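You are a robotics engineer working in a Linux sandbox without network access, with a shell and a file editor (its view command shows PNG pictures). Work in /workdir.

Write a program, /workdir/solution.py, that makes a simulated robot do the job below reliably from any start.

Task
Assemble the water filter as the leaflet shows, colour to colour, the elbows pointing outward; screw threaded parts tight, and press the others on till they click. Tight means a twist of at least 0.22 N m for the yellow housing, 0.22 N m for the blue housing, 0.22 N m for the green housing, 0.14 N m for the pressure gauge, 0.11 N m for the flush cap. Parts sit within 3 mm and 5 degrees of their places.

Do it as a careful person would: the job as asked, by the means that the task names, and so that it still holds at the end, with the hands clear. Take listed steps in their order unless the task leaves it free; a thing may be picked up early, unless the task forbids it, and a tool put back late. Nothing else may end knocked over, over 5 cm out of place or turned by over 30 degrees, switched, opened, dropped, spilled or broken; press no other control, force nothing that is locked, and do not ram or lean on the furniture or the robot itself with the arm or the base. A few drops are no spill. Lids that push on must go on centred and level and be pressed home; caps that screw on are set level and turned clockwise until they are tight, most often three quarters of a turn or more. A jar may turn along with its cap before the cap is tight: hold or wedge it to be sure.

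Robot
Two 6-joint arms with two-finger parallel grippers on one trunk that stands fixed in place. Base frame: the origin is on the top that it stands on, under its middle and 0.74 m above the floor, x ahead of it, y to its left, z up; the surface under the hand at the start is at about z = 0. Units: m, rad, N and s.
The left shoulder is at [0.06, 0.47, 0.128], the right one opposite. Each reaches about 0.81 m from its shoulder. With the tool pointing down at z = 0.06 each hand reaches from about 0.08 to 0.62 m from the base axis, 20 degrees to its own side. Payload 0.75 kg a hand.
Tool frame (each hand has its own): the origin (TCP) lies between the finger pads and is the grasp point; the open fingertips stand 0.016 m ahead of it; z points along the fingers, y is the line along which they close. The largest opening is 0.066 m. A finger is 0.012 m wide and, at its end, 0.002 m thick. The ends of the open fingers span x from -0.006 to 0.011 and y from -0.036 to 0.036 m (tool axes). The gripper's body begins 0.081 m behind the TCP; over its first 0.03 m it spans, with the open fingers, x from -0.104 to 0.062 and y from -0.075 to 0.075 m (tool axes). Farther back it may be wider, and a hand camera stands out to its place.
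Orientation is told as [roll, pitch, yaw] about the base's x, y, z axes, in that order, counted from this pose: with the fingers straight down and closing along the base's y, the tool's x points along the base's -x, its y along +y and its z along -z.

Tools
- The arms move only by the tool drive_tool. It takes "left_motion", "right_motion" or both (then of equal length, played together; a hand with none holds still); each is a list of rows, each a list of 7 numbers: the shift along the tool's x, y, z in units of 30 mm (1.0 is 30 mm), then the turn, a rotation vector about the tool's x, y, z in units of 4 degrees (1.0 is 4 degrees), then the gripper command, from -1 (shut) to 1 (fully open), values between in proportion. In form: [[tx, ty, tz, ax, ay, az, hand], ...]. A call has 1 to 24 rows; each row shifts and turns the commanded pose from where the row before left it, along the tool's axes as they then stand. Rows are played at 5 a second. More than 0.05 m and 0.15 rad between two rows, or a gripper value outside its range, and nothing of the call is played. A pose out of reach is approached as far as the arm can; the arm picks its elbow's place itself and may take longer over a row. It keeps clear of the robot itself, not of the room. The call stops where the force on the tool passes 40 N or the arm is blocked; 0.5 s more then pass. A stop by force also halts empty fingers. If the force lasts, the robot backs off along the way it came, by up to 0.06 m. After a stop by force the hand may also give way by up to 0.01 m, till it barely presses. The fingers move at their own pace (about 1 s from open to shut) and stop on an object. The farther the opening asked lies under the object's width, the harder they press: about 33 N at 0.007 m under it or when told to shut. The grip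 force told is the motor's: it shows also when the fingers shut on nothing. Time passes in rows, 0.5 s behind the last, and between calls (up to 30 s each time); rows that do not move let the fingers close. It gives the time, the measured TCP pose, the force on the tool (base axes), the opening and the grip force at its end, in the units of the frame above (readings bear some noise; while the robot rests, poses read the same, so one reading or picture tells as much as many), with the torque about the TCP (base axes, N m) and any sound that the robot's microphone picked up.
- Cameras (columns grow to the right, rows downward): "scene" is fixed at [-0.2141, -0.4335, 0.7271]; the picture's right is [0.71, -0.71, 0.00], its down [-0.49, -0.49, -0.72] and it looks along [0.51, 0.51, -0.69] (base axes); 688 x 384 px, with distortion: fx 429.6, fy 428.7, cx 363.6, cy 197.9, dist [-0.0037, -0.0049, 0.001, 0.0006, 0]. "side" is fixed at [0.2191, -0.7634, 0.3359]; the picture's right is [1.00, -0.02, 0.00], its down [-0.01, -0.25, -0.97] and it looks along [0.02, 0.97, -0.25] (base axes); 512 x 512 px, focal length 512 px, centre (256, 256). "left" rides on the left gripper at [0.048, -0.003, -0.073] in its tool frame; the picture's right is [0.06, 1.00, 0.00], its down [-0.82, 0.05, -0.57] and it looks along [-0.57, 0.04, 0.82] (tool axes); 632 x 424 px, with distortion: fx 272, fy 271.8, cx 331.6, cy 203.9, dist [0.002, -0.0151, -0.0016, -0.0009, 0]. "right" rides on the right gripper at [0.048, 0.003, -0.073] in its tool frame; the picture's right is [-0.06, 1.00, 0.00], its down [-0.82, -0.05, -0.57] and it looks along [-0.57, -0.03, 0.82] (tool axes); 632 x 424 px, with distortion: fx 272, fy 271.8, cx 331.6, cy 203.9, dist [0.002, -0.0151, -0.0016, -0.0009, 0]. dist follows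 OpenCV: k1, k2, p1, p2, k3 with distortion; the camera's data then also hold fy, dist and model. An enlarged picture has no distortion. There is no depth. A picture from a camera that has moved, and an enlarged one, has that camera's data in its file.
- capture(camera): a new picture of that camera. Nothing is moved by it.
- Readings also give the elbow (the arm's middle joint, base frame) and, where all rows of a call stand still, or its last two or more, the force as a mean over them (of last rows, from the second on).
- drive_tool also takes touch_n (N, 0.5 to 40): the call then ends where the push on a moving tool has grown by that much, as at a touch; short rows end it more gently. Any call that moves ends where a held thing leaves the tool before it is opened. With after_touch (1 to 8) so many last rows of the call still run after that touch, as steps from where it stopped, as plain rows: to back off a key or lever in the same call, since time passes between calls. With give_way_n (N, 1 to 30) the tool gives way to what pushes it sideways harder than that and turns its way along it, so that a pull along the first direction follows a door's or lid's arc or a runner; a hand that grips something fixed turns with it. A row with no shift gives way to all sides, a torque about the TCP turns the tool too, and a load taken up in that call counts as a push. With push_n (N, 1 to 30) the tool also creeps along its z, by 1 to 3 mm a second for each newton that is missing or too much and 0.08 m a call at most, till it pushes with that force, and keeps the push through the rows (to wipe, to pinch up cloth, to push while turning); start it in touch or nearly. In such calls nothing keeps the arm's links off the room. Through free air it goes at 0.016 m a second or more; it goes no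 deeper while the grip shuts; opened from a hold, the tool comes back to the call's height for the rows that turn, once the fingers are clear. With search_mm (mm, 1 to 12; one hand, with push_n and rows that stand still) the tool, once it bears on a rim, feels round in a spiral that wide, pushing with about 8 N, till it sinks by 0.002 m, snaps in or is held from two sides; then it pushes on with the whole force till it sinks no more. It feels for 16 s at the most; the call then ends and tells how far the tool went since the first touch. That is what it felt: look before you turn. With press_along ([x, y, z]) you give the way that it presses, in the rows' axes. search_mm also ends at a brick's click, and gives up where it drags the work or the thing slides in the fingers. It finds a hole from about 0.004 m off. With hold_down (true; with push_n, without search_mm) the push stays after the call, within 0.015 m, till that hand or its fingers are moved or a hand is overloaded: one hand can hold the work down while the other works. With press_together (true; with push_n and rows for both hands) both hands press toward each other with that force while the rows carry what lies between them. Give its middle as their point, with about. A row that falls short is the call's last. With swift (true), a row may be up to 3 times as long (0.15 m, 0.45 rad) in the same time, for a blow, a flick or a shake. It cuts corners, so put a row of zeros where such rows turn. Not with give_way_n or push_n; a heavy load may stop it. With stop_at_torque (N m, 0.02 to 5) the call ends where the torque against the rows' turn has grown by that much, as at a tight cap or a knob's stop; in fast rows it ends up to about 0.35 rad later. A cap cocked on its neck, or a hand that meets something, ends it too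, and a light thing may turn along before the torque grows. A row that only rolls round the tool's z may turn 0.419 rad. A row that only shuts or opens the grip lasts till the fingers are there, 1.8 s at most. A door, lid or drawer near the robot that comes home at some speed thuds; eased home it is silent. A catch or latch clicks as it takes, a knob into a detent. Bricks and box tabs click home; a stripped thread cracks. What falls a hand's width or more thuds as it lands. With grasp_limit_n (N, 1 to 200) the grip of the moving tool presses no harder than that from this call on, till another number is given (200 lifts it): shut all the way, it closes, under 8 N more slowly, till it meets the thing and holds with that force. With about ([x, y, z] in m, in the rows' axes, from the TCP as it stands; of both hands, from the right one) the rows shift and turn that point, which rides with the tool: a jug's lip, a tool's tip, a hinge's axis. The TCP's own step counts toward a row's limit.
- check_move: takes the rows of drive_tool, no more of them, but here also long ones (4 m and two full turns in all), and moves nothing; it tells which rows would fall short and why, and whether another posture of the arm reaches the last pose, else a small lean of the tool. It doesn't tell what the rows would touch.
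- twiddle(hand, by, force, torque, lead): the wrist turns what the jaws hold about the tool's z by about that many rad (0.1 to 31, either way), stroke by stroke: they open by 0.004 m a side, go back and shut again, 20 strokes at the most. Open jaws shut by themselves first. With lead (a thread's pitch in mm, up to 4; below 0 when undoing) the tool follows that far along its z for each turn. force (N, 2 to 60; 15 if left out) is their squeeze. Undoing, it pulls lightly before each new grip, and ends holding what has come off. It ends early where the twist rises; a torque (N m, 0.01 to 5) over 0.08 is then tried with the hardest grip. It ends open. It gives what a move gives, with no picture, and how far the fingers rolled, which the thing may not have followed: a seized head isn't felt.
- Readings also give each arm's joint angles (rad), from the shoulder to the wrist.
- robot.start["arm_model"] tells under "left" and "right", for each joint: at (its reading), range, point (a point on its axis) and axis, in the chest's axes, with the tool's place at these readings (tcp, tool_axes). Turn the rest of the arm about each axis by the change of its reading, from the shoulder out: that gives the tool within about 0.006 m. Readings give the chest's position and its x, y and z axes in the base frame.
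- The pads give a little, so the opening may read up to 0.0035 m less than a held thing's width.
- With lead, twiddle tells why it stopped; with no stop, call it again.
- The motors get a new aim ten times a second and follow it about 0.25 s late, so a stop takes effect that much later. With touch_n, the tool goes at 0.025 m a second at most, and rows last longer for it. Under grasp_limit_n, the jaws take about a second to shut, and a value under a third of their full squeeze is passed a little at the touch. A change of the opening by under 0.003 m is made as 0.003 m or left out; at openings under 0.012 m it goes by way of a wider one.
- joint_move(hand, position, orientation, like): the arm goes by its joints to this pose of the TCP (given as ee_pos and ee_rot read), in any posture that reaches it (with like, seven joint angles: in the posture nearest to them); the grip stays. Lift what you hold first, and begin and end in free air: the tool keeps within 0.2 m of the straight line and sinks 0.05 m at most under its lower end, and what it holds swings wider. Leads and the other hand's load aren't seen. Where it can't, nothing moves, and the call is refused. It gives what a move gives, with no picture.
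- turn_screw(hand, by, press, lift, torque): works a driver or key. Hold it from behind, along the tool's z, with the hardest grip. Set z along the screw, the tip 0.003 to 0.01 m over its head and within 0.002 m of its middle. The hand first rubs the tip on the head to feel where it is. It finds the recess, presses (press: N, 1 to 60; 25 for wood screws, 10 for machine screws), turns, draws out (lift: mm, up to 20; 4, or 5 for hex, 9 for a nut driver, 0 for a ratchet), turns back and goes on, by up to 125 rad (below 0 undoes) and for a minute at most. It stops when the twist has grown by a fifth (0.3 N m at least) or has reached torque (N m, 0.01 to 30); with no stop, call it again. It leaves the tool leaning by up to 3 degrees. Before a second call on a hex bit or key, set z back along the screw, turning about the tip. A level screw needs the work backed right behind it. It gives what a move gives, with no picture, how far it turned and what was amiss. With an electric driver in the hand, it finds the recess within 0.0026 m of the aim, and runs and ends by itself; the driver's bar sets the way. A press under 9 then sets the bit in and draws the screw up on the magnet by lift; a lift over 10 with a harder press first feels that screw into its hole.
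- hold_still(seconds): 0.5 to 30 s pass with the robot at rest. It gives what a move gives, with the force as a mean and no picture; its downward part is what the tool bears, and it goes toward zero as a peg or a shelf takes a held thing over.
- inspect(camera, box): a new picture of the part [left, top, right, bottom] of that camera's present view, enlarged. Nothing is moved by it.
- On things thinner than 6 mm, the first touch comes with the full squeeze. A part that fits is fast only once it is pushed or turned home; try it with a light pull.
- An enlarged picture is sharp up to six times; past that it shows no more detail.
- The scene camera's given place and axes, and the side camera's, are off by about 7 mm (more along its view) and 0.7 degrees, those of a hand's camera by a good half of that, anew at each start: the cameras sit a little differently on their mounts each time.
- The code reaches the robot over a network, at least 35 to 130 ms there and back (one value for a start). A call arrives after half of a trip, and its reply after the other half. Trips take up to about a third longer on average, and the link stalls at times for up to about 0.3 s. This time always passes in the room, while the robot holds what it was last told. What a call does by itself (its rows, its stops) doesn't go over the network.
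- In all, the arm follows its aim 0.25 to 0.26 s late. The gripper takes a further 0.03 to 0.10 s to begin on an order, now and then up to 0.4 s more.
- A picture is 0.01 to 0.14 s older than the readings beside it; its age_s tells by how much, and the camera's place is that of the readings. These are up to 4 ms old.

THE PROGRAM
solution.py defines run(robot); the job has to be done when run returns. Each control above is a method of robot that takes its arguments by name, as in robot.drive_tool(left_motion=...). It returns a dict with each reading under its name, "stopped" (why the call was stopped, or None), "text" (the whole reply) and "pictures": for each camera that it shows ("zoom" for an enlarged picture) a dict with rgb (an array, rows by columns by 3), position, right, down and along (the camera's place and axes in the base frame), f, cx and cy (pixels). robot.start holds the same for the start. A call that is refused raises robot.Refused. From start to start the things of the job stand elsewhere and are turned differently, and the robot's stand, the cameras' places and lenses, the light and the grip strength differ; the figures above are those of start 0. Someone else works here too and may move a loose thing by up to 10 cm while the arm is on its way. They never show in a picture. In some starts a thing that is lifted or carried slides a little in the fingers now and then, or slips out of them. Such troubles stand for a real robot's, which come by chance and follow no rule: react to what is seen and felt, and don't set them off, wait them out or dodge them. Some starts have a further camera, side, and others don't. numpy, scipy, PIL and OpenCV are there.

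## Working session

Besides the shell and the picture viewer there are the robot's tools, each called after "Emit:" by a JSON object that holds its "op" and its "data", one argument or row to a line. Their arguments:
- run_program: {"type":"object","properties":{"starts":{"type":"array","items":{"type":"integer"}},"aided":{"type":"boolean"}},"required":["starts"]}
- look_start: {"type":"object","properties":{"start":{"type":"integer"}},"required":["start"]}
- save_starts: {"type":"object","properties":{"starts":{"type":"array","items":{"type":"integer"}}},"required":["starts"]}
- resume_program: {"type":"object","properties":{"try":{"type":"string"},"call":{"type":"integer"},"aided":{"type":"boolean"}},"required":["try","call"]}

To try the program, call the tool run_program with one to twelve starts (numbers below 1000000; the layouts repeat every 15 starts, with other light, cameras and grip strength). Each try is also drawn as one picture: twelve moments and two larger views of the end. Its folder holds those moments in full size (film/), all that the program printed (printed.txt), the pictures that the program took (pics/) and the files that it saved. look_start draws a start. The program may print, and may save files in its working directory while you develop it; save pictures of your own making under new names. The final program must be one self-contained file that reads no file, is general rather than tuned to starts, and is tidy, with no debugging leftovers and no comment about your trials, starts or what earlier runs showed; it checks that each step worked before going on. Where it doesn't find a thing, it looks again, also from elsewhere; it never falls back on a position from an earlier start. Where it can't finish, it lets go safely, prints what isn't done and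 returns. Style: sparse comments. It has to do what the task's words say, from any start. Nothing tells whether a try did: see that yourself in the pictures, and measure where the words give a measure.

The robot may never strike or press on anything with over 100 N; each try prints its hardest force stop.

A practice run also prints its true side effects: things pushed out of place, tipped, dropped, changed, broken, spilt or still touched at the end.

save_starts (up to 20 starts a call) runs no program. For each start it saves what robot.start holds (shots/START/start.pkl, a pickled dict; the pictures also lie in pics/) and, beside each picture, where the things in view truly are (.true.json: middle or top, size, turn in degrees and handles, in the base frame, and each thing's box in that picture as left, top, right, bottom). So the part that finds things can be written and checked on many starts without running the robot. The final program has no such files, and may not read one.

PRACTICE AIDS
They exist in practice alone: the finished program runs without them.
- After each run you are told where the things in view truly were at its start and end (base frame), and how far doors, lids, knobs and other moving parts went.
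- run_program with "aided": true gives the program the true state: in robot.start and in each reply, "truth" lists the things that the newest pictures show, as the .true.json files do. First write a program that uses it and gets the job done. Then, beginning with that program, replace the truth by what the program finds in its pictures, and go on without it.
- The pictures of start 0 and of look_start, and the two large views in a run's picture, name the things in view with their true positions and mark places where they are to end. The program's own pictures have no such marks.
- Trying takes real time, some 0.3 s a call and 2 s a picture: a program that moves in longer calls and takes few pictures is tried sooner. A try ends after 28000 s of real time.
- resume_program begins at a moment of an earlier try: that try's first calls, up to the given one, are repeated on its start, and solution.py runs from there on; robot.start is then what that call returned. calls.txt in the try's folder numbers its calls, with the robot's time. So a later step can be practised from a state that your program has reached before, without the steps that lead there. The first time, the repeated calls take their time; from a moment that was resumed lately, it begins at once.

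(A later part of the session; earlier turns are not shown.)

```bash
cd /workdir && cat src/80_job.py src/90_run.py
```

```text
class Job:
    PITCH = 0.002

    def __init__(self, robot):
        self.seats = leaflet_steps()
        self.bench = Bench(robot, [seat.name for seat in self.seats])
        self.arm = self.part = self.grip = self.tried = None

    def holding(self):
        width, opening = self.part.shape.width, self.arm.opening
        if self.part.across:
            return 0.6 * min(width, self.part.across) < opening < self.part.opening - 0.005
        return max(0.4 * width, width - 0.006) < opening < width + 0.004

    def see(self, spread=0.005, rise=0.0015):
        """Measures the part where it stands."""
        part, view = self.part, self.bench.picture(self.arm, self.part)
        spreads = [spread, spread, rise, 1e-4, 1e-4, 0.2 if part.shape.period or part.fallen else 1e-4]
        steps = (0, -1.8 * spread, 1.8 * spread)
        fit = best_fit(view, part.shape, part.pose, spreads, [(x, y, 0, 0, 0, 0) for x in steps for y in steps], pivot=part.middle)
        log('   see', fit.pose.minus(part.pose) * 1000, fit.count, fit.share); dbg(view, part, fit.pose, 'see')
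        if fit.count < 15 or fit.share < 0.25:
            raise Trouble('it is not where it was')
        part.pose = fit.pose

    def see_in_hand(self, seat=None):
        """Measures the part in the fingers and, if it is near, the seat."""
        arm, shape = self.arm, self.part.shape
        if not self.holding():
            raise Trouble('it is not in the fingers')
        view, tool = self.bench.picture(arm, self.part), arm.tool
        spreads = np.array([0.003, 0.0007, 0.003, min(0.008, shape.sway), shape.sway, 0.1 if shape.period > np.pi else 1e-4])
        slides = [np.r_[tool.R @ (x, 0, z), tool.R @ Y * sway * shape.sway]
                  for z in (0, 0.004, 0.008) for x, sway in ((0, 0), (0.004, 0), (-0.004, 0), (0, 1.5), (0, -1.5))]
        held = Fit(view, shape, tool @ self.grip, spreads * [0.3, 1, 0.3, 1, 0.4, 1], (5, 3, 2), tool(PAD), tool.R)
        slid = best_fit(view, shape, tool @ self.grip, spreads, slides, pivot=tool(PAD), axes=tool.R)
        fit = slid if slid.count > 1.15 * held.count + 5 else held
        log('   in hand', (tool.inv @ fit.pose).minus(self.grip) * 1000, fit.count, fit.share, held.count, slid.count)
        if fit.count < 12 or fit.share < 0.2:
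            dbg(view, self.part, fit.pose, 'lost')
            if seat:
                raise Trouble('it has slid in the fingers')
            return
        self.grip = tool.inv @ fit.pose
        dbg(view, self.part, fit.pose, 'hand', tp=tool.p, tR=tool.R)
        if seat:
            view.hide(fit.pose(shape.skin))
            self.see_seat(view, seat)

    def see_seat(self, view, seat):
        """Measures the hand against the manifold, or against the housing that bears the seat."""
        arm, tool, base = self.arm, self.arm.tool, seat.base and seat.base.part
        hide_fingers(view, arm)
        for other in self.bench.parts:
            if other.pose and other is not self.part and other.shape is not RING and not base:
                view.hide(other.pose(other.shape.skin))
        looks, pose = (base.shape, base.pose) if base else (lambda eye: DISCS, self.bench.manifold)
        mark = Fit(view, looks, pose, [0.002, 0.002, 0.0002 if base else 0.002] + [0.003] * 3, (6, 3, 2), tool.p)
        log('   fix', (pose @ mark.pose.inv @ tool).minus(tool) * 1000, mark.count, mark.share)
        if mark.share < 0.2 and mark.wanted > 30:
            raise Trouble('its seat is not where it was')
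        if mark.count >= 15:
            arm.fix = (pose @ mark.pose.inv @ tool).minus(arm.chain.pose(arm.q + arm.offsets))
        if base: dbg(view, base, mark.pose, 'base')

    def clear_of(self, pose, hand):
        """The lift that takes the fingers off the part."""
        return Z * (pose(self.part.shape.hull)[:, 2].max() + 0.025 - (pose @ hand)(PAD)[2])

    def grip_pose(self, hand):
        """The tool's pose for a grip, kept from digging into what the part lies on."""
        tool = self.part.pose @ hand
        lowest = tool(hand_points(self.part.opening)[-8:])[:, 2].min()
        return tool if self.bench.on_rack(self.part.pose) else tool.moved(Z * max(0, self.part.floor - lowest))

    def close_on(self, hand):
        """Brings the open fingers down round the part and shuts them."""
        arm, part = self.arm, self.part
        arm.width, up = part.opening, self.clear_of(part.pose, hand)
        for _ in range(3):
            hover = (part.pose @ hand).moved(up)
            self.bench.travel(arm, arm.within_reach(hover, hover(PAD)) or hover)
            self.see()
            if norm((part.pose @ hand)(PAD) + up - arm.tool(PAD)) < 0.006:
                break
        short = Z * 0.007 * (part.shape is RING)
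        arm.lower(self.grip_pose(hand).moved(short), PAD, 0.002)
        self.see(0.002)
        if norm(self.grip_pose(hand)(PAD) + short - arm.tool(PAD)) > 0.0018:
            arm.lower(self.grip_pose(hand).moved(short), PAD, 0.0012)
        if short.any():
            arm.move(self.grip_pose(hand), 0.003, touching=True)
        arm.jaws(0)
        found = hand.inv.nudged((arm.tool.inv @ part.pose).minus(hand.inv) * [1, 0, 1, 0, 1, part.shape.period > np.pi])
        log('   shut', arm.opening * 1000, found.minus(hand.inv) * 1000)
        self.grip = found
        if not self.holding():
            raise Trouble('the fingers missed it')

    def take(self, leg):
        self.bench.use(leg.arm)
        self.arm, self.tried, self.part.across = leg.arm, self.part.pose @ leg.hand, leg.width
        self.arm.fix = np.zeros(6)
        self.close_on(leg.hand)
        if not self.part.threaded:
            self.arm.move(self.arm.tool.moved(Z * 0.02), 0.01)
            self.see_in_hand()
        self.tried = None

    def at(self, target, rise=0.0):
        return target.moved(Z * rise) @ self.grip.inv

    def carry(self, target, rise):
        goal = self.at(target, rise)
        self.bench.travel(self.arm, self.arm.within_reach(goal, goal(self.grip.p)) or goal, [self.part], self.grip(self.part.shape.skin))

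    def let_go(self, pose):
        arm, shape = self.arm, self.part.shape
        arm.relax()
        arm.jaws(0.014 if shape is RING else self.part.opening)
        self.part.pose, self.grip = pose, None
        arm.move(arm.tool.moved(self.clear_of(pose, pose.inv @ arm.tool)), 0.012)

    def set_down(self, target):
        self.carry(target, 0.02)
        self.see_in_hand()
        self.arm.move(self.at(target, -0.002), 0.004, touching=True)
        self.let_go(target.nudged((self.arm.tool @ self.grip).minus(target) * [1, 1, 0, 0, 0, 1]))

    def height(self, target):
        return self.arm.tool(self.grip.p)[2] - target.p[2]

    def enter(self, seat, target):
        """Lowers the part onto its pin or neck; gives the place to aim at."""
        arm, sleeved = self.arm, seat.passing > seat.entry
        self.carry(target, seat.passing + 0.02)
        self.see_in_hand(seat)
        if sleeved:
            above = self.at(target, seat.passing + 0.006)
            arm.move(arm.within_reach(above, above(self.grip.p)) or above, 0.005)
            arm.move(self.at(target, seat.passing - 0.012), 0.004, touching=True)
            if self.height(target) > seat.passing - 0.005:
                raise Trouble('it does not go over the cartridge')
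        for attempt in range(8):
            aim = target.moved(heading(attempt * 2.4) * 0.001 * (attempt > 1))
            arm.move(self.at(aim, seat.entry + 0.012), 0.008)
            self.see_in_hand(seat)
            if self.part.shape is RING:
                if arm.lower(self.at(target, NECK + 0.002 + max(0, TIP - self.grip.p[2])), self.grip.p):
                    return target
                continue
            arm.lower(self.at(aim, seat.entry + (0.008 if sleeved else 0.003)), self.grip.p)
            arm.move(self.at(aim, seat.entry - 0.003), 0.002, touching=True, rest=1)
            first = self.height(target)
            log('   touch', (arm.tool(self.grip.p) - target.p) * 1000, arm.force, tr(self.part.name))
            if sleeved:
                return aim
            arm.push(arm.joints_for(self.at(aim, seat.entry - 0.009)), self.grip.p, 2)
            log('   probe', (arm.tool(self.grip.p) - target.p) * 1000, arm.force, tr(self.part.name))
            if self.height(target) < min(first - 0.002, seat.entry - 0.004) and norm((arm.tool(self.grip.p) - aim.p)[:2]) < 0.0035:
                return aim
        raise Trouble('it does not go on')

    def bear_down(self, goal, point, pushes, steer=0.0):
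        """Presses a point of the tool down with each force and sideways shift in turn, until the click."""
        arm, drift = self.arm, np.zeros(3)
        out = unit((goal.p - arm.chain.shoulder) * [1, 1, 0])
        for force, ahead, aside in pushes:
            if 'snap' in arm.heard:
                break
            try:
                arm.push(arm.joints_for(goal.moved(drift + ahead * out + aside * np.cross(Z, out))), point, force)
            except Trouble:
                break
            miss = goal(point) - arm.tool(point)
            if 'snap' not in arm.heard and (norm(miss[:2]) > 0.007 or miss[2] > 0.008):
                raise Trouble('it slides off its pin')
            drift += steer * miss * [1, 1, 0]
            log('   push', force, ahead, aside, (arm.tool(point) - goal(point)) * 1000, arm.force, arm.heard, tr(self.part.name))

    def press(self, seat, aim, leg):
        """Presses the part home in the fingers or, if need be, with the shut fingertips on its top."""
        arm, shape, ahead = self.arm, self.part.shape, 0.013 * leg.lean
        pushes = [(force, ahead, 0) for force in (4, 9, 14, 19, 24, 28) if not shape.period]
        if seat.entry > 0.015:
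            pushes += [(30, *shift) for shift in ((0.003, 0), (-0.003, 0), (0.006, 0), (-0.006, 0), (0, 0.008), (0, -0.008), (0, 0))]
        self.bear_down(self.at(aim, 0.002), self.grip.p, pushes)
        R = arm.tool.R
        self.let_go(aim)
        if 'snap' not in arm.heard:
            self.align(aim, leg.hand)
            if self.part.pose.p[2] - aim.p[2] > seat.entry - 0.003:
                raise Trouble('it has not gone onto its pin')
            arm.jaws(0, 15)
            corner = Z * TIP + X * 0.004 * (leg.lean > 0)
            top = Pose(aim.p + Z * (shape.height + 0.001), R) @ Pose(-corner)
            arm.lower(top.moved(Z * 0.006), corner, 0.001)
            self.bear_down(top, corner, [(force, ahead, 0) for force in (4, 8, 12, 16, 20, 24, 28, 32)], 0.7)
            arm.relax()
            arm.move(top.moved(Z * 0.01))
            arm.jaws(shape.opening)
        if 'snap' not in arm.heard:
            raise Trouble('it does not click')
        if abs(self.see_seated(aim)[5]) > 0.08:
            raise Trouble('it has clicked on askew')

    def align(self, home, hand):
        """Turns a part on its pin until it points the right way; once clicked on it no longer turns."""
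        arm = self.arm
        for _ in range(5):
            error = self.see_seated(home)[5]
            if abs(error) < 0.03:
                return
            arm.lower(self.part.pose @ hand, PAD, 0.001)
            arm.jaws(0, 15)
            self.turn(arm.tool, home.p, error, touching=True, rest=1)
            self.let_go(self.part.pose)
        raise Trouble('it does not point the right way')

    def seat_ring(self, home):
        """A ring that hangs on its neck is pushed in at its low side and down at its high side."""
        arm = self.arm
        for _ in range(4):
            off = self.see_seated(home)
            if off[2] < 0.0028 and self.part.pose.tilt < 0.13:
                return
            low, planner = unit(self.part.pose.R[:, 2] * [1, 1, 0]), Planner(self.bench, self.part)
            tips = min((Pose(home.p + Z * 0.025, tool_axes(bearing(low) + side)) @ Pose(-Z * TIP) for side in (np.pi / 2, -np.pi / 2)),
                       key=lambda tool: planner.cost(arm, tool))
            arm.jaws(0, 15)
            beside = 0.035 + max(0.004, norm(off[:2]))
            for out, stroke in ((beside, [(beside, 0.022), (0.028, 0.0235), (0.034, 0.022)]), (-0.026, [(-0.026, 0.021)])):
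                self.bench.travel(arm, tips.moved(low * out))
                arm.lower(tips.moved(low * out - Z * 0.005), Z * TIP, 0.001)
                for reach, depth in (*stroke, (out, 0)):
                    arm.move(tips.moved(low * reach - Z * depth), 0.004, touching=True)
            arm.jaws(0.04)
        raise Trouble('it hangs on the neck')

    def turn(self, start, centre, angle, force=0, **options):
        """Turns the hand clockwise from a pose about an upright axis, following the thread; False at a stop."""
        parts = np.linspace(0, angle, 2 + int(abs(angle) / 0.12))[1:]
        way = [start.spun(centre, -Z * part).moved(-Z * max(part, 0) * self.PITCH / (2 * np.pi)) for part in parts]
        way = map(self.arm.joints_for, way)
        return self.arm.follow([q + force * self.arm.give(q, PAD) for q in way], **options)

    def tighten(self, centre, twist):
        """Winds the wrist up in small steps with the hardest grip; True once the part bears the twist."""
        arm = self.arm
        arm.jaws(0)
        start, lead = arm.tool, arm.aim - arm.q
        for angle in np.arange(1, 11) * 0.015:
            arm.command([arm.joints_for(start.spun(centre, -Z * angle)) + lead], rest=1)
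            log('   tighten', angle, arm.twist, (arm.tool.minus(start)[5] + angle) * 1000)
            if arm.twist > twist and arm.tool.minus(start)[5] + angle > 0.025:
                return True
        return False

    def screw(self, seat, aim, lean):
        arm, part, home = self.arm, self.part, self.bench.manifold @ seat.local
        yaw, length = Planner(self.bench, part).stroke(arm, home, lean)
        hand, rise = part.shape.hand(yaw, lean), np.clip(self.height(home), 0, seat.entry)
        start, tight = self.at(aim, rise), False
        log('   stroke', yaw, length)
        for _ in range(int(40 / max(length, 0.7))):
            part.threaded, part.pose = True, home.moved(Z * rise)
            arm.jaws(0, 0.5 / part.shape.width)
            if not self.holding():
                raise Trouble('the fingers missed it')
            self.grip = arm.tool.inv @ part.pose
            free = self.turn(start, home.p, length, 3, touching=True, stop_at_torque=0.18)
            log('   turned', free, arm.twist, (arm.tool(self.grip.p) - home.p) * 1000, tr(part.name))
            tight = (not free or arm.twist > 0.2) and self.tighten(home.p, 0.15 + 1.5 * seat.twist)
            if tight:
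                break
            rise = np.clip(self.height(home), 0, rise)
            arm.relax()
            arm.jaws(part.shape.opening)
            start = home.moved(Z * rise) @ hand
            done = (bearing(start.R[:, 1]) - bearing(arm.tool.R[:, 1]) + 0.3) % (2 * np.pi) - 0.3
            self.turn(start.spun(home.p, -Z * done), home.p, -done)
            arm.lower(start, PAD, 0.001, 0.006)
        self.let_go(home)
        rise = self.see_seated(home, 0.003)[2]
        part.threaded = rise < seat.entry - 0.002
        if not tight or rise > 0.0035:
            raise Trouble('it does not screw down tight')

    def see_seated(self, home, expected=np.inf):
        """Measures how far the part is off its place; also from elsewhere if that is unclear or higher than expected."""
        arm, part, bench, found = self.arm, self.part, self.bench, []
        tilt = 0.15 if part.shape is RING else 1e-4
        spreads = [0.0006 + 0.01 * tilt] * 2 + [0.004, tilt, tilt, 0.2 if part.shape.period else 1e-4]
        hung = [np.r_[0.004 * low + 0.007 * Z, 0.3 * np.cross(Z, low)] for low in (X, Y, -X, -Y)]
        hung.append(np.r_[part.pose.p - home.p, np.cross(Z, part.pose.R[:, 2])])
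        starts = [np.zeros(6)] + (hung if part.shape is RING else [np.r_[0.006 * Z, 0, 0, 0]])
        for sight in (None, (0, 0.3), (1.2, 0.2), (-1.2, 0.2)):
            view = bench.look(arm, part.middle, *sight, home.p[2] + part.shape.height + 0.04) if sight else bench.picture(arm)
            fit = view and best_fit(view, part.shape, home, spreads, starts, pivot=home(part.shape.middle))
            if fit: log('   seated', fit.pose.minus(home) * 1000, fit.count, fit.share, tr(part.name)); dbg(view, part, fit.pose, 'seated')
            if fit and fit.count >= 25 and fit.share >= (0.45 if part.shape is RING else 0.22):
                found.append(fit.pose.minus(home))
                if found[0][2] < expected:
                    break
        if not found:
            raise Trouble('it is not on its seat')
        part.pose = home.nudged(np.median(found, 0))
        return part.pose.minus(home)

    def fetch(self, seat):
        """Gets the part into a grip that suits its seat, standing it up or handing it over on the table if need be."""
        for _ in range(7):
            leg = Planner(self.bench, self.part).plan(seat)
            self.take(leg)
            if leg.final:
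                return leg
            self.set_down(leg.target)
        raise Trouble('no hand gets it to its seat')

    def caught_on(self, part):
        """The seat whose neck a loose ring has fallen over, if any."""
        local = self.bench.manifold.inv(part.pose.p)
        return next((seat for seat in self.seats if part.shape is RING and seat.name == part.name and norm((local - seat.local.p)[:2]) < 0.018), None)

    def fit(self, seat):
        home = self.bench.manifold @ seat.local
        loose = [part for part in self.bench.parts if part.name == seat.name and part.pose and not part.seat]
        if not loose:
            raise Trouble('it was not found')
        self.part = part = min(loose, key=lambda p: (self.caught_on(p) not in (seat, None), norm(p.pose.p - home.p)))
        if self.caught_on(part) is seat:
            self.arm = min(self.bench.arms, key=lambda arm: norm(arm.chain.shoulder - home.p))
            self.bench.use(self.arm)
            self.see_seat(self.bench.look(self.arm, home.p, 0, 0, 0.1) or self.bench.picture(self.arm), seat)
            self.seat_ring(home)
        else:
            leg = self.fetch(seat)
            self.arm.heard, home = '', leg.target
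            aim = home if part.threaded else self.enter(seat, home)
            if seat.twist:
                self.screw(seat, aim, leg.lean)
            elif part.shape is RING:
                self.let_go(aim)
                self.seat_ring(aim)
            else:
                self.press(seat, aim, leg)
        log('END', seat.label, tr(part.name))
        part.pose, part.seat, seat.part, self.part = home, seat, part, None

    def put_away(self):
        """Takes the part in the fingers back to the table."""
        arm, part = self.arm, self.part
        R = part.pose.R if part.fallen else np.eye(3)
        arm.move(arm.tool.moved(Z * 0.02), 0.005)
        part.pose = Pose(arm.tool(self.grip.p), R)
        cost, target = min(Planner(self.bench, part).resting_places(arm, self.grip.inv, R), key=first_item, default=(np.inf, None))
        if cost == np.inf:
            raise Trouble('no room to put it down')
        self.set_down(target)

    def free_hand(self):
        """Lets go after trouble. Where it happened is avoided from then on, and a part on the table is to be found anew."""
        if self.part and self.arm:
            self.bench.mishaps.append((self.arm, self.tried or self.arm.tool))
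            if self.grip and self.holding() and not self.part.threaded:
                self.put_away()
            else:
                self.arm.relax()
                self.arm.jaws(self.part.opening)
            if self.part.floor < 0.01:
                self.part.pose = None
        self.part = self.arm = self.grip = self.tried = None

    def work(self):
        """Does the steps in their order; after any trouble, or a shift of the manifold, all things are found anew."""
        unsure = not self.bench.surveyed
        for seat in self.seats:
            for _ in range(6):
                try:
                    if unsure:
                        self.free_hand()
                        self.bench.start_up()
                        self.bench.survey()
                    unsure = False
                    if not seat.part:
                        save((self, None)); log('STEP', seat.label)
                        self.fit(seat)
                        unsure = norm(self.arm.fix[:2]) > 0.0035
                    break
                except (Trouble, self.bench.robot.Refused) as trouble:
                    log('TROUBLE', seat.label, trouble, tr(seat.name))
                    print(f'{seat.label}: {trouble}')
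                    unsure = True
            else:
                return

    def finish(self):
        """Lets go, takes both hands clear and tells what is not done."""
        for step, *arguments in ((self.free_hand,), *((self.bench.park, arm) for arm in self.bench.arms)):
            try:
                step(*arguments)
            except (Trouble, self.bench.robot.Refused) as trouble:
                print(f'clearing the hands: {trouble}')
        left = [seat.label for seat in self.seats if not seat.part]
        print('Not done: ' + ', '.join(left) if left else 'The filter is assembled.')


def run(robot):
    job = Job(robot)
    try:
        job.work()
    finally:
        job.finish()
```

```bash
cd /workdir && cat src/10_base.py src/20_arm.py src/50_space.py src/55_survey.py
```

```text
"""Assembles the water filter: seal rings, cartridges, housings, vent caps, gauge and flush cap, tap grip and elbows."""
import cv2
import numpy as np
from scipy.spatial import ConvexHull
from scipy.spatial.transform import Rotation

X, Y, Z = np.eye(3)
DOWN = np.diag([-1.0, 1.0, -1.0])
SIDES = {'left': 1, 'right': -1}
MAX_OPEN = 0.066
TIP = 0.016
PAD = 0.010 * Z


class Trouble(Exception):
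    """A step that did not work."""


def norm(v):
    return float(np.linalg.norm(v))


def first_item(pair):
    return pair[0]


def unit(v):
    return v / np.maximum(np.linalg.norm(v, axis=-1, keepdims=True), 1e-12)


def turn(vector):
    return cv2.Rodrigues(np.asarray(vector, float))[0]


def unturn(matrix):
    return Rotation.from_matrix(matrix).as_rotvec()


def wrap(angle, period=2 * np.pi):
    return (angle + period / 2) % period - period / 2


def heading(angle):
    angle = np.asarray(angle, float)
    return np.stack([np.cos(angle), np.sin(angle), 0 * angle], -1)


def bearing(v):
    return float(np.arctan2(v[1], v[0]))


def lattice(xs, ys, zs):
    return np.stack(np.meshgrid(xs, ys, zs, indexing='ij'), -1).reshape(-1, 3).astype(float)


def circles(radius, heights, count=14):
    return np.concatenate([radius * heading(np.arange(count) * 2 * np.pi / count) + Z * z for z in heights])


class Pose:
    """A rigid frame: position p, axes in the columns of R."""

    def __init__(self, p=(0, 0, 0), R=np.eye(3)):
        self.p, self.R = np.array(p, float), np.array(R, float)

    def __matmul__(self, other):
        return Pose(self(other.p), self.R @ other.R)

    def __call__(self, points):
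        return np.asarray(points, float) @ self.R.T + self.p

    @property
    def inv(self):
        return Pose(-self.R.T @ self.p, self.R.T)

    @property
    def tilt(self):
        return float(np.arccos(np.clip(self.R[2, 2], -1, 1)))

    def moved(self, shift):
        return Pose(self.p + shift, self.R)

    def nudged(self, twist):
        return Pose(self.p + twist[:3], turn(twist[3:]) @ self.R)

    def minus(self, other):
        return np.r_[self.p - other.p, unturn(self.R @ other.R.T)]

    def spun(self, centre, vector):
        spin = turn(vector)
        return Pose(centre + spin @ (self.p - centre), spin @ self.R)


def tool_axes(yaw, lean=0.0):
    """Fingers down, the camera's far side toward yaw; lean swings the fingertips that way."""
    return turn(Z * yaw) @ turn(-Y * lean) @ DOWN


class Chain:
    """Kinematics of one arm: base yaw, shoulder, elbow and a three-axis wrist."""
    USED = [0, 1, 3, 4, 5, 6]

    def __init__(self, model, chest):
        points = np.array(model['point'])[self.USED] + chest
        upper = points[2] - points[1]
        self.shoulder, self.range = points[1], np.array(model['range'])[self.USED]
        self.spin = np.sign(model['axis'][0][2])
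        self.upper, self.fore, self.hand = norm(upper), norm(points[4] - points[2]), norm(model['tcp'] + chest - points[4])
        self.bend = np.arctan2(upper @ heading(self.spin * model['at'][0]), upper[2]) - model['at'][1]

    def links(self, q):
        """The tool's pose, each joint's axis and a point on it."""
        base = turn(Z * self.spin * q[0])
        fore = base @ turn(Y * (q[1] + q[2]))
        roll = fore @ turn(Z * self.spin * q[3])
        hand = roll @ turn(Y * q[4]) @ turn(Z * self.spin * q[5])
        elbow = self.shoulder + self.upper * base @ [np.sin(q[1] + self.bend), 0, np.cos(q[1] + self.bend)]
        wrist = elbow + self.fore * fore[:, 2]
        axes = [self.spin * Z, base[:, 1], base[:, 1], self.spin * fore[:, 2], roll[:, 1], self.spin * hand[:, 2]]
        return Pose(wrist + self.hand * hand[:, 2], hand), np.array(axes), np.array([self.shoulder] * 2 + [elbow] + [wrist] * 3)

    def pose(self, q):
        return self.links(q)[0]

    def jacobian(self, q, point=None):
        tool, axes, points = self.links(q)
        return np.r_[np.cross(axes, (tool.p if point is None else point) - points).T, axes.T]

    def solve(self, goal):
        span = goal.p - self.hand * goal.R[:, 2] - self.shoulder
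        fold = np.arccos(np.clip((span @ span - self.upper ** 2 - self.fore ** 2) / (2 * self.upper * self.fore), -1, 1))
        pitch = np.arctan2(norm(span[:2]), span[2]) - np.arctan2(self.fore * np.sin(fold), self.upper + self.fore * np.cos(fold))
        M = (turn(Z * bearing(span)) @ turn(Y * (pitch + fold))).T @ goal.R
        return np.array([self.spin * bearing(span), pitch - self.bend, fold + self.bend, self.spin * np.arctan2(M[1, 2], M[0, 2]),
                         np.arccos(np.clip(M[2, 2], -1, 1)), self.spin * np.arctan2(M[2, 1], -M[2, 0])])

    def stretch(self, q):
        return self.upper * np.sin(q[1] + self.bend) + self.fore * np.sin(q[1] + q[2])

    def slack(self, q):
        """How far the joints are from their stops and from singular postures."""
        return min((q - self.range[:, 0]).min() - 0.1, (self.range[:, 1] - q).min() - 0.1, q[2] - 0.55, q[4] - 0.3, 4 * (self.stretch(q) - 0.08))


class Arm:
    """Drives one hand to true poses, allowing for joint offsets, sag and friction."""
    FRICTION = np.array([2.5, 13, 7, 3, 3.3, 2.8]) * 1e-3
    STIFFNESS = np.array([43, 265, 227, 10, 37, 10.0])

    def __init__(self, robot, side):
        self.robot, self.side, self.sign = robot, side, SIDES[side]
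        self.chain = Chain(robot.start['arm_model'][side], np.array(robot.start['chest position']))
        self.offsets = np.zeros(6)
        self.white = self.partner = None
        self.fix = np.zeros(6)
        self.width, self.heard = MAX_OPEN, ''
        self.read(robot.start)
        self.mount = self.told.inv @ View(robot.start['pictures'][side]).pose
        self.start_over()

    def start_over(self):
        self.leads = np.array([-self.FRICTION, self.FRICTION])
        self.reset_aim()

    def read(self, reply):
        self.reply = reply
        self.told = Pose(reply[self.side + '_ee_pos'], Rotation.from_euler('xyz', reply[self.side + '_ee_rot']).as_matrix() @ DOWN)
        self.q = self.chain.solve(self.told)
        self.opening = reply[self.side + '_opening']
        self.heard += str(reply.get('heard', ''))

    def tool_at(self, q):
        return self.chain.pose(q + self.offsets).nudged(self.fix)

    def joints_for(self, goal):
        return self.chain.solve(goal.nudged(-self.fix)) - self.offsets

    @property
    def tool(self):
        return self.tool_at(self.q)

    @property
    def force(self):
        return np.array(self.reply.get(self.side + '_mean force', self.reply[self.side + '_ft_force']))

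    def sag(self, q):
        return np.array([0, -0.06 * self.chain.stretch(q), 0, 0, 0, 0])

    def row(self, shift=(0, 0, 0), spin=(0, 0, 0)):
        grip = np.clip(2 * self.width / MAX_OPEN - 1, -1, 1)
        return [float(v) for v in (*np.divide(shift, 0.03), *np.degrees(spin) / 4, grip)]

    def command(self, aims, rest=0, **options):
        """Sends the joints' aims as rows; False if the arm fell short or stopped at a torque."""
        rows, last = [], self.chain.pose(self.aim)
        for aim in aims:
            step = last.inv @ self.chain.pose(aim)
            count = 1 + int(max(norm(step.p) / 0.045, norm(unturn(step.R)) / 0.14))
            for part in np.linspace(self.aim, aim, count + 1)[1:]:
                step, last = last.inv @ self.chain.pose(part), self.chain.pose(part)
                rows.append(self.row(step.p, unturn(step.R)))
            self.aim = aim
        rows += [self.row()] * rest
        return all(self.drive(rows[i:i + 24], **options) for i in range(0, len(rows), 24))

    def drive(self, rows, **options):
        reply = self.robot.drive_tool(**{self.side + '_motion': rows}, **options)
        self.read(reply)
        if not reply['stopped'] and 'out of reach' not in reply['text']:
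            return True
        self.reset_aim()
        if reply['stopped'] and 'torque grew' not in reply['stopped']:
            # Such a stop also resets the commanded pose of the other arm.
            self.partner.read(self.reply)
            self.partner.reset_aim()
            raise Trouble('the hand was stopped')
        return False

    def allows(self, pose):
        """Whether the robot comes down to a pose, with a little to spare, or stops short of its own body."""
        pose = pose.moved(0.002 * (unit((self.chain.shoulder - pose.p) * [1, 1, 0]) - Z))
        high, low = self.joints_for(Pose((*pose.p[:2], 0.17), pose.R)), self.joints_for(pose)
        poses = [self.chain.pose(q) for q in (*np.linspace(self.aim, high, 5), low + self.sag(low) + self.leads.mean(0))]
        steps = [a.inv @ b for a, b in zip(poses, poses[1:])]
        rows = [self.row(step.p, unturn(step.R)) for step in steps]
        return 'fall short' not in self.robot.check_move(**{self.side + '_motion': rows})['text']

    def reset_aim(self):
        """Rows are relative, so the commanded pose is set anew wherever it is not known."""
        self.aim = self.q + self.sag(self.q) + self.leads.mean(0)
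        if self.aim[2] < 0.4:
            # With the wrist at its stop, an all but straight elbow can only fold the right way.
            self.aim += (0.45 - self.aim[2]) * np.array([0, -0.6, 1, 0, 0, 0])
            self.aim[4] = self.chain.range[4, 1] - 0.03
        pose = self.chain.pose(self.aim)
        angles = Rotation.from_matrix(pose.R @ DOWN).as_euler('xyz')
        self.read(self.robot.joint_move(hand=self.side, position=pose.p.tolist(), orientation=angles.tolist(),
                                        like=np.insert(self.aim, 2, 0).tolist()))

    def follow(self, way, touching=False, **options):
        """Runs the joints through the given places, each led by its friction and sag."""
        aims, last, run = [], self.q, np.zeros(6)
        self.leads = np.clip(self.leads, -0.06, 0.06)
        lead = np.clip(self.aim - self.q - self.sag(self.q), *self.leads)
        for q in way:
            step, last = q - last, q
            run = np.where(step * run < 0, step, run + step)
            lead = np.where(np.abs(step) > 3e-4, np.where(step > 0, self.leads[1], self.leads[0]), lead)
            aims.append(q + self.sag(q) + lead)
        if not self.command(aims, **options):
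            return False
        if not touching and self.chain.stretch(last) > 0.15:
            short = last - self.q
            self.leads += short * np.where(np.abs(short) > 0.012, 0.8, np.clip(np.abs(run) / 0.02, 0, 0.4))
            self.leads[(run > 0).astype(int), np.arange(6)] += 0.15 * np.clip(short, -0.004, 0.004) * (np.abs(run) > 0.02)
        return True

    def give(self, q, point):
        """How far to aim the joints beyond their places for each newton that a point of the tool is to press down."""
        return -self.chain.jacobian(q, self.chain.pose(q)(point))[2] / self.STIFFNESS

    def push(self, q, point, force):
        lead = self.give(q, point)
        sliding = np.clip(lead / 2e-4, -1, 1) * np.diff(self.leads, axis=0)[0] / 2
        return self.command([q + self.sag(q) + self.leads.mean(0) + sliding + lead * force], rest=2)

    def relax(self):
        self.command([self.q + self.sag(self.q) + self.leads.mean(0)])

    def line(self, goal, pace=0.025, start=None):
        start = start or self.tool
        gap = goal.minus(start)
        count = int(np.ceil(max(1, norm(gap[:3]) / pace, norm(gap[3:]) / 0.1)))
        return [self.joints_for(start.nudged(gap * part)) for part in np.linspace(0, 1, count + 1)[1:]]

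    def swing(self, start, end):
        """A way that is straight in the joints."""
        count = 1 + int(np.abs(end - start).max() / 0.11)
        while True:
            way = np.linspace(start, end, count + 1)
            poses = [self.chain.pose(q) for q in way]
            longest = max(max(norm(a.p - b.p) / 0.033, norm(a.R - b.R) / 0.16) for a, b in zip(poses, poses[1:]))
            if longest <= 1:
                return list(way[1:])
            count = int(count * longest) + 1

    def within_reach(self, pose, pivot):
        """Leans a pose about a point until the arm reaches it; None if it never does."""
        axis = unit(np.cross(pose.p - self.chain.shoulder, Z))
        for angle in np.arange(0, 0.9, 0.06):
            leaning = pose.spun(pivot, axis * angle)
            if self.chain.slack(self.joints_for(leaning)) > 0:
                return leaning
        return None

    def move(self, goal, pace=0.025, **options):
        self.follow(self.line(goal, pace), **options)

    def lower(self, goal, point, tolerance=0.0006, rise=0.01):
        """Comes down to a pose, each joint from the same side, until a point of the tool is on it."""
        q = self.joints_for(goal)
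        up = self.joints_for(goal.moved(Z * rise)) - q
        up = np.copysign(np.maximum(np.abs(up), rise * np.array([0.9, 1.2, 1.2, 1.5, 1.5, 1.2])), np.where(np.abs(up) < 1e-3, 1, up))
        for attempt in range(6):
            if not self.follow(self.line(self.tool_at(q + up), 0.012) + [q + up * part for part in (1, 0.6, 0.25, 0)], touching=True):
                up = up / 3
                continue
            miss = goal(point) - self.tool(point)
            log('      lower', miss * 1000, (q - self.q) * 1000)
            if norm(miss[:2]) < tolerance * (1 + 0.15 * attempt) and abs(miss[2]) < 0.001 + tolerance:
                return True
            self.leads += np.clip(q - self.q, -0.008, 0.008) * (0.5 if attempt else 0.9)
        return False

    @property
    def twist(self):
        """The clockwise torque that the hand puts on what it holds."""
        return self.reply[self.side + '_torque'][2]

    def jaws(self, width, limit=200):
        self.width = width
        self.drive([self.row()], grasp_limit_n=limit)


def hide_fingers(view, arm):
    for finger in finger_points(arm.opening):
        for section in (0, 4, 8):
            view.hide(arm.tool(finger[section:section + 8]))


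def solid(pose, low, high, radius=0.0):
    """A box between two corners, swollen sideways by a radius."""
    return pose @ Pose(np.add(low, high) / 2), np.subtract(high, low) / 2, radius


def post(pose, radius, low, high):
    return solid(pose, (0, 0, low), (0, 0, high), radius)


PALM = np.concatenate([lattice((-0.02, 0, 0.02), np.linspace(-0.076, 0.076, 15), [-0.081]),
                       lattice((-0.02, 0.02), (-0.076, -0.055, 0.055, 0.076), [-0.098]),
                       lattice((-0.035, 0.035), np.linspace(-0.035, 0.035, 5), [-0.094]),
                       lattice((0.04, 0.062), np.linspace(-0.02, 0.02, 4), (-0.074, -0.097)),
                       lattice(np.linspace(-0.117, -0.045, 7), (-0.026, -0.009, 0.009, 0.026), [-0.102]),
                       lattice([-0.12], (-0.026, 0, 0.026), (-0.125, -0.15)), circles(0.04, (-0.12, -0.15, -0.18, -0.21), 10)])


def hand_points(opening):
    """The hand's surface in the tool's frame; the last eight points are the fingertips."""
    sections = np.array([finger.reshape(4, 4, 3) for finger in finger_points(opening)]).transpose(1, 0, 2, 3).reshape(4, 8, 3)
    edges = [np.linspace(sections[i], sections[i - 1], 3, endpoint=False).reshape(-1, 3) for i in (3, 2, 1)]
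    return np.concatenate([PALM, *edges, sections[0]])


class Space:
    """Obstacles. Fingertips may come close to the first few, which things stand on."""

    def __init__(self, floors, others):
        frames, self.halves, self.radii = zip(*floors, *others)
        self.axes = np.concatenate([f.R for f in frames], 1)
        self.origins = np.concatenate([f.p @ f.R for f in frames])
        self.floors = len(floors)

    def gaps(self, points):
        x, y, z = (np.abs(points @ self.axes - self.origins).reshape(len(points), -1, 3) - self.halves).transpose(2, 0, 1)
        side = np.hypot(np.maximum(x, 0), np.maximum(y, 0)) + np.minimum(np.maximum(x, y), 0) - self.radii
        return np.hypot(np.maximum(side, 0), np.maximum(z, 0)) + np.minimum(np.maximum(side, z), 0)

    def clearance(self, tool, points):
        gaps = self.gaps(tool(points))
        gaps[-24:, :self.floors] += 0.012
        return gaps.min()

    def route(self, arm, goal, points):
        """Joint places to a pose by the lowest way that is clear."""
        def toward_home(pose, distance):
            return pose.moved(distance * unit(arm.chain.shoulder * [0, 1, 0] + 0.2 * X - pose.p * [1, 1, 0]))

        start, best = arm.tool, (-1, None)
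        ends = [self.clearance(pose, points) for pose in (start, goal)]
        for slant, level, back in lattice((0, 0.06), (0, 0.12, 0.17, 0.21, 0.25, 0.29, 0.33), (0, 0.08)):
            above = [toward_home(Pose((*end.p[:2], level), end.R), slant) for end in (start, goal)]
            first, last = [arm.within_reach(pose, pose.p) if level > end.p[2] else end for pose, end in zip(above, (start, goal))]
            if first is None or last is None:
                continue
            stops = [arm.joints_for(first), arm.joints_for(last)]
            if back:
                stops.insert(1, arm.joints_for(toward_home(arm.tool_at(np.mean(stops, 0)), back)))
            way = arm.line(first) if level > start.p[2] else []
            way += [q for a, b in zip([(way or [arm.q])[-1]] + stops[1:], stops[1:]) for q in arm.swing(a, b)]
            way += arm.line(goal, start=last) if level > goal.p[2] else []
            if min(arm.chain.slack(q) for q in way) < min(-0.09, arm.chain.slack(arm.q) - 0.03):
                continue
            poses = [arm.tool_at(q) for q in way]
            wanted = [min(0.022, *(gap + 0.25 * norm((pose.p - end.p)[:2]) - 0.002 for gap, end in zip(ends, (start, goal)))) for pose in poses]
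            spare = min(self.clearance(pose, points) - gap for pose, gap in zip(poses, wanted))
            if spare >= 0:
                return way
            best = max(best, (spare, way), key=first_item)
        if best[0] < -0.012:
            raise Trouble('no clear way')
        return best[1]


class Survey:
    """Several views laid over each other on level planes, where a part shows as its cross-section."""
    CELL = 0.002
    XS, YS = np.arange(-0.02, 0.76, CELL), np.arange(-0.56, 0.62, CELL)
    GRID = lattice(XS, YS, [0]).reshape(len(XS), len(YS), 3)

    def __init__(self, views):
        self.views = views

    def footprint(self, boxes, margin=0.0):
        cells = np.zeros(self.GRID.shape[:2], bool)
        for box in boxes:
            cells |= Space([], [box]).gaps(self.GRID.reshape(-1, 3) + Z * box[0].p[2]).reshape(cells.shape) < margin
        return cells

    def plane(self, colour, height):
        total, weights = 0, 1.0
        for view in self.views:
            corner = self.GRID[0, 0] + Z * height - view.pose.p
            H = view.pose.R.T @ np.array([Y * self.CELL, X * self.CELL, corner]).T
            H[:2] = view.focal[:, None] * H[:2] + view.centre[:, None] * H[2]
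            layers = np.dstack([view.classes[colour], np.uint8(255 * (1 - view.hidden))])
            seen = cv2.warpPerspective(layers, H, self.GRID.shape[1::-1], flags=cv2.WARP_INVERSE_MAP | cv2.INTER_LINEAR)
            x, y = self.XS[:, None] - view.pose.p[0], self.YS - view.pose.p[1]
            ahead = x * view.pose.R[0, 2] + y * view.pose.R[1, 2] + corner[2] * view.pose.R[2, 2] > 0
            weight = ahead * (seen[..., 1] > 250) / (x ** 2 + y ** 2 + corner[2] ** 2) ** 2
            total, weights = total + weight * seen[..., 0], weights + weight
        return np.float32(total / weights / 255)

    def matches(self, colour, height, inside, span, yaws, cells):
        """The places and turns that fit a cross-section, best first, with their scores."""
        plane, steps = self.plane(colour, height), np.arange(-int(span / self.CELL) - 6, int(span / self.CELL) + 7) * self.CELL
        patch, scores = lattice(steps, steps, [0]).reshape(len(steps), -1, 3), []
        for yaw in yaws:
            core = np.uint8(inside(patch @ turn(Z * yaw)))
            gap = cv2.distanceTransform(1 - core, cv2.DIST_L2, 3)
            rim = (gap > 1.5) & (gap < 5)
            scores.append(cv2.filter2D(plane, -1, np.float32(core / core.sum() - rim / rim.sum())))
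        score, which, found = np.max(scores, 0) * cells, np.argmax(scores, 0), []
        for _ in range(3):
            cell = np.unravel_index(score.argmax(), score.shape)
            found.append((float(score[cell]), Pose(self.GRID[cell], turn(Z * yaws[which[cell]]))))
            cv2.circle(score, (int(cell[1]), int(cell[0])), int(span / self.CELL), 0, -1)
        return found

    def places(self, shape, rest, floor, cells):
        """Where a part may be resting in a given way."""
        level = rest(shape.middle)[2] if rest.tilt else shape.level
        found = self.matches(shape.colour, floor + level, lambda points: shape.contains(rest.inv(points + Z * level)),
                             max(shape.span, shape.height / 2 * np.sin(rest.tilt)), shape.turns(rest, np.pi / 18), cells)
        return [(score, pose.moved(Z * floor), rest) for score, pose in found]
```

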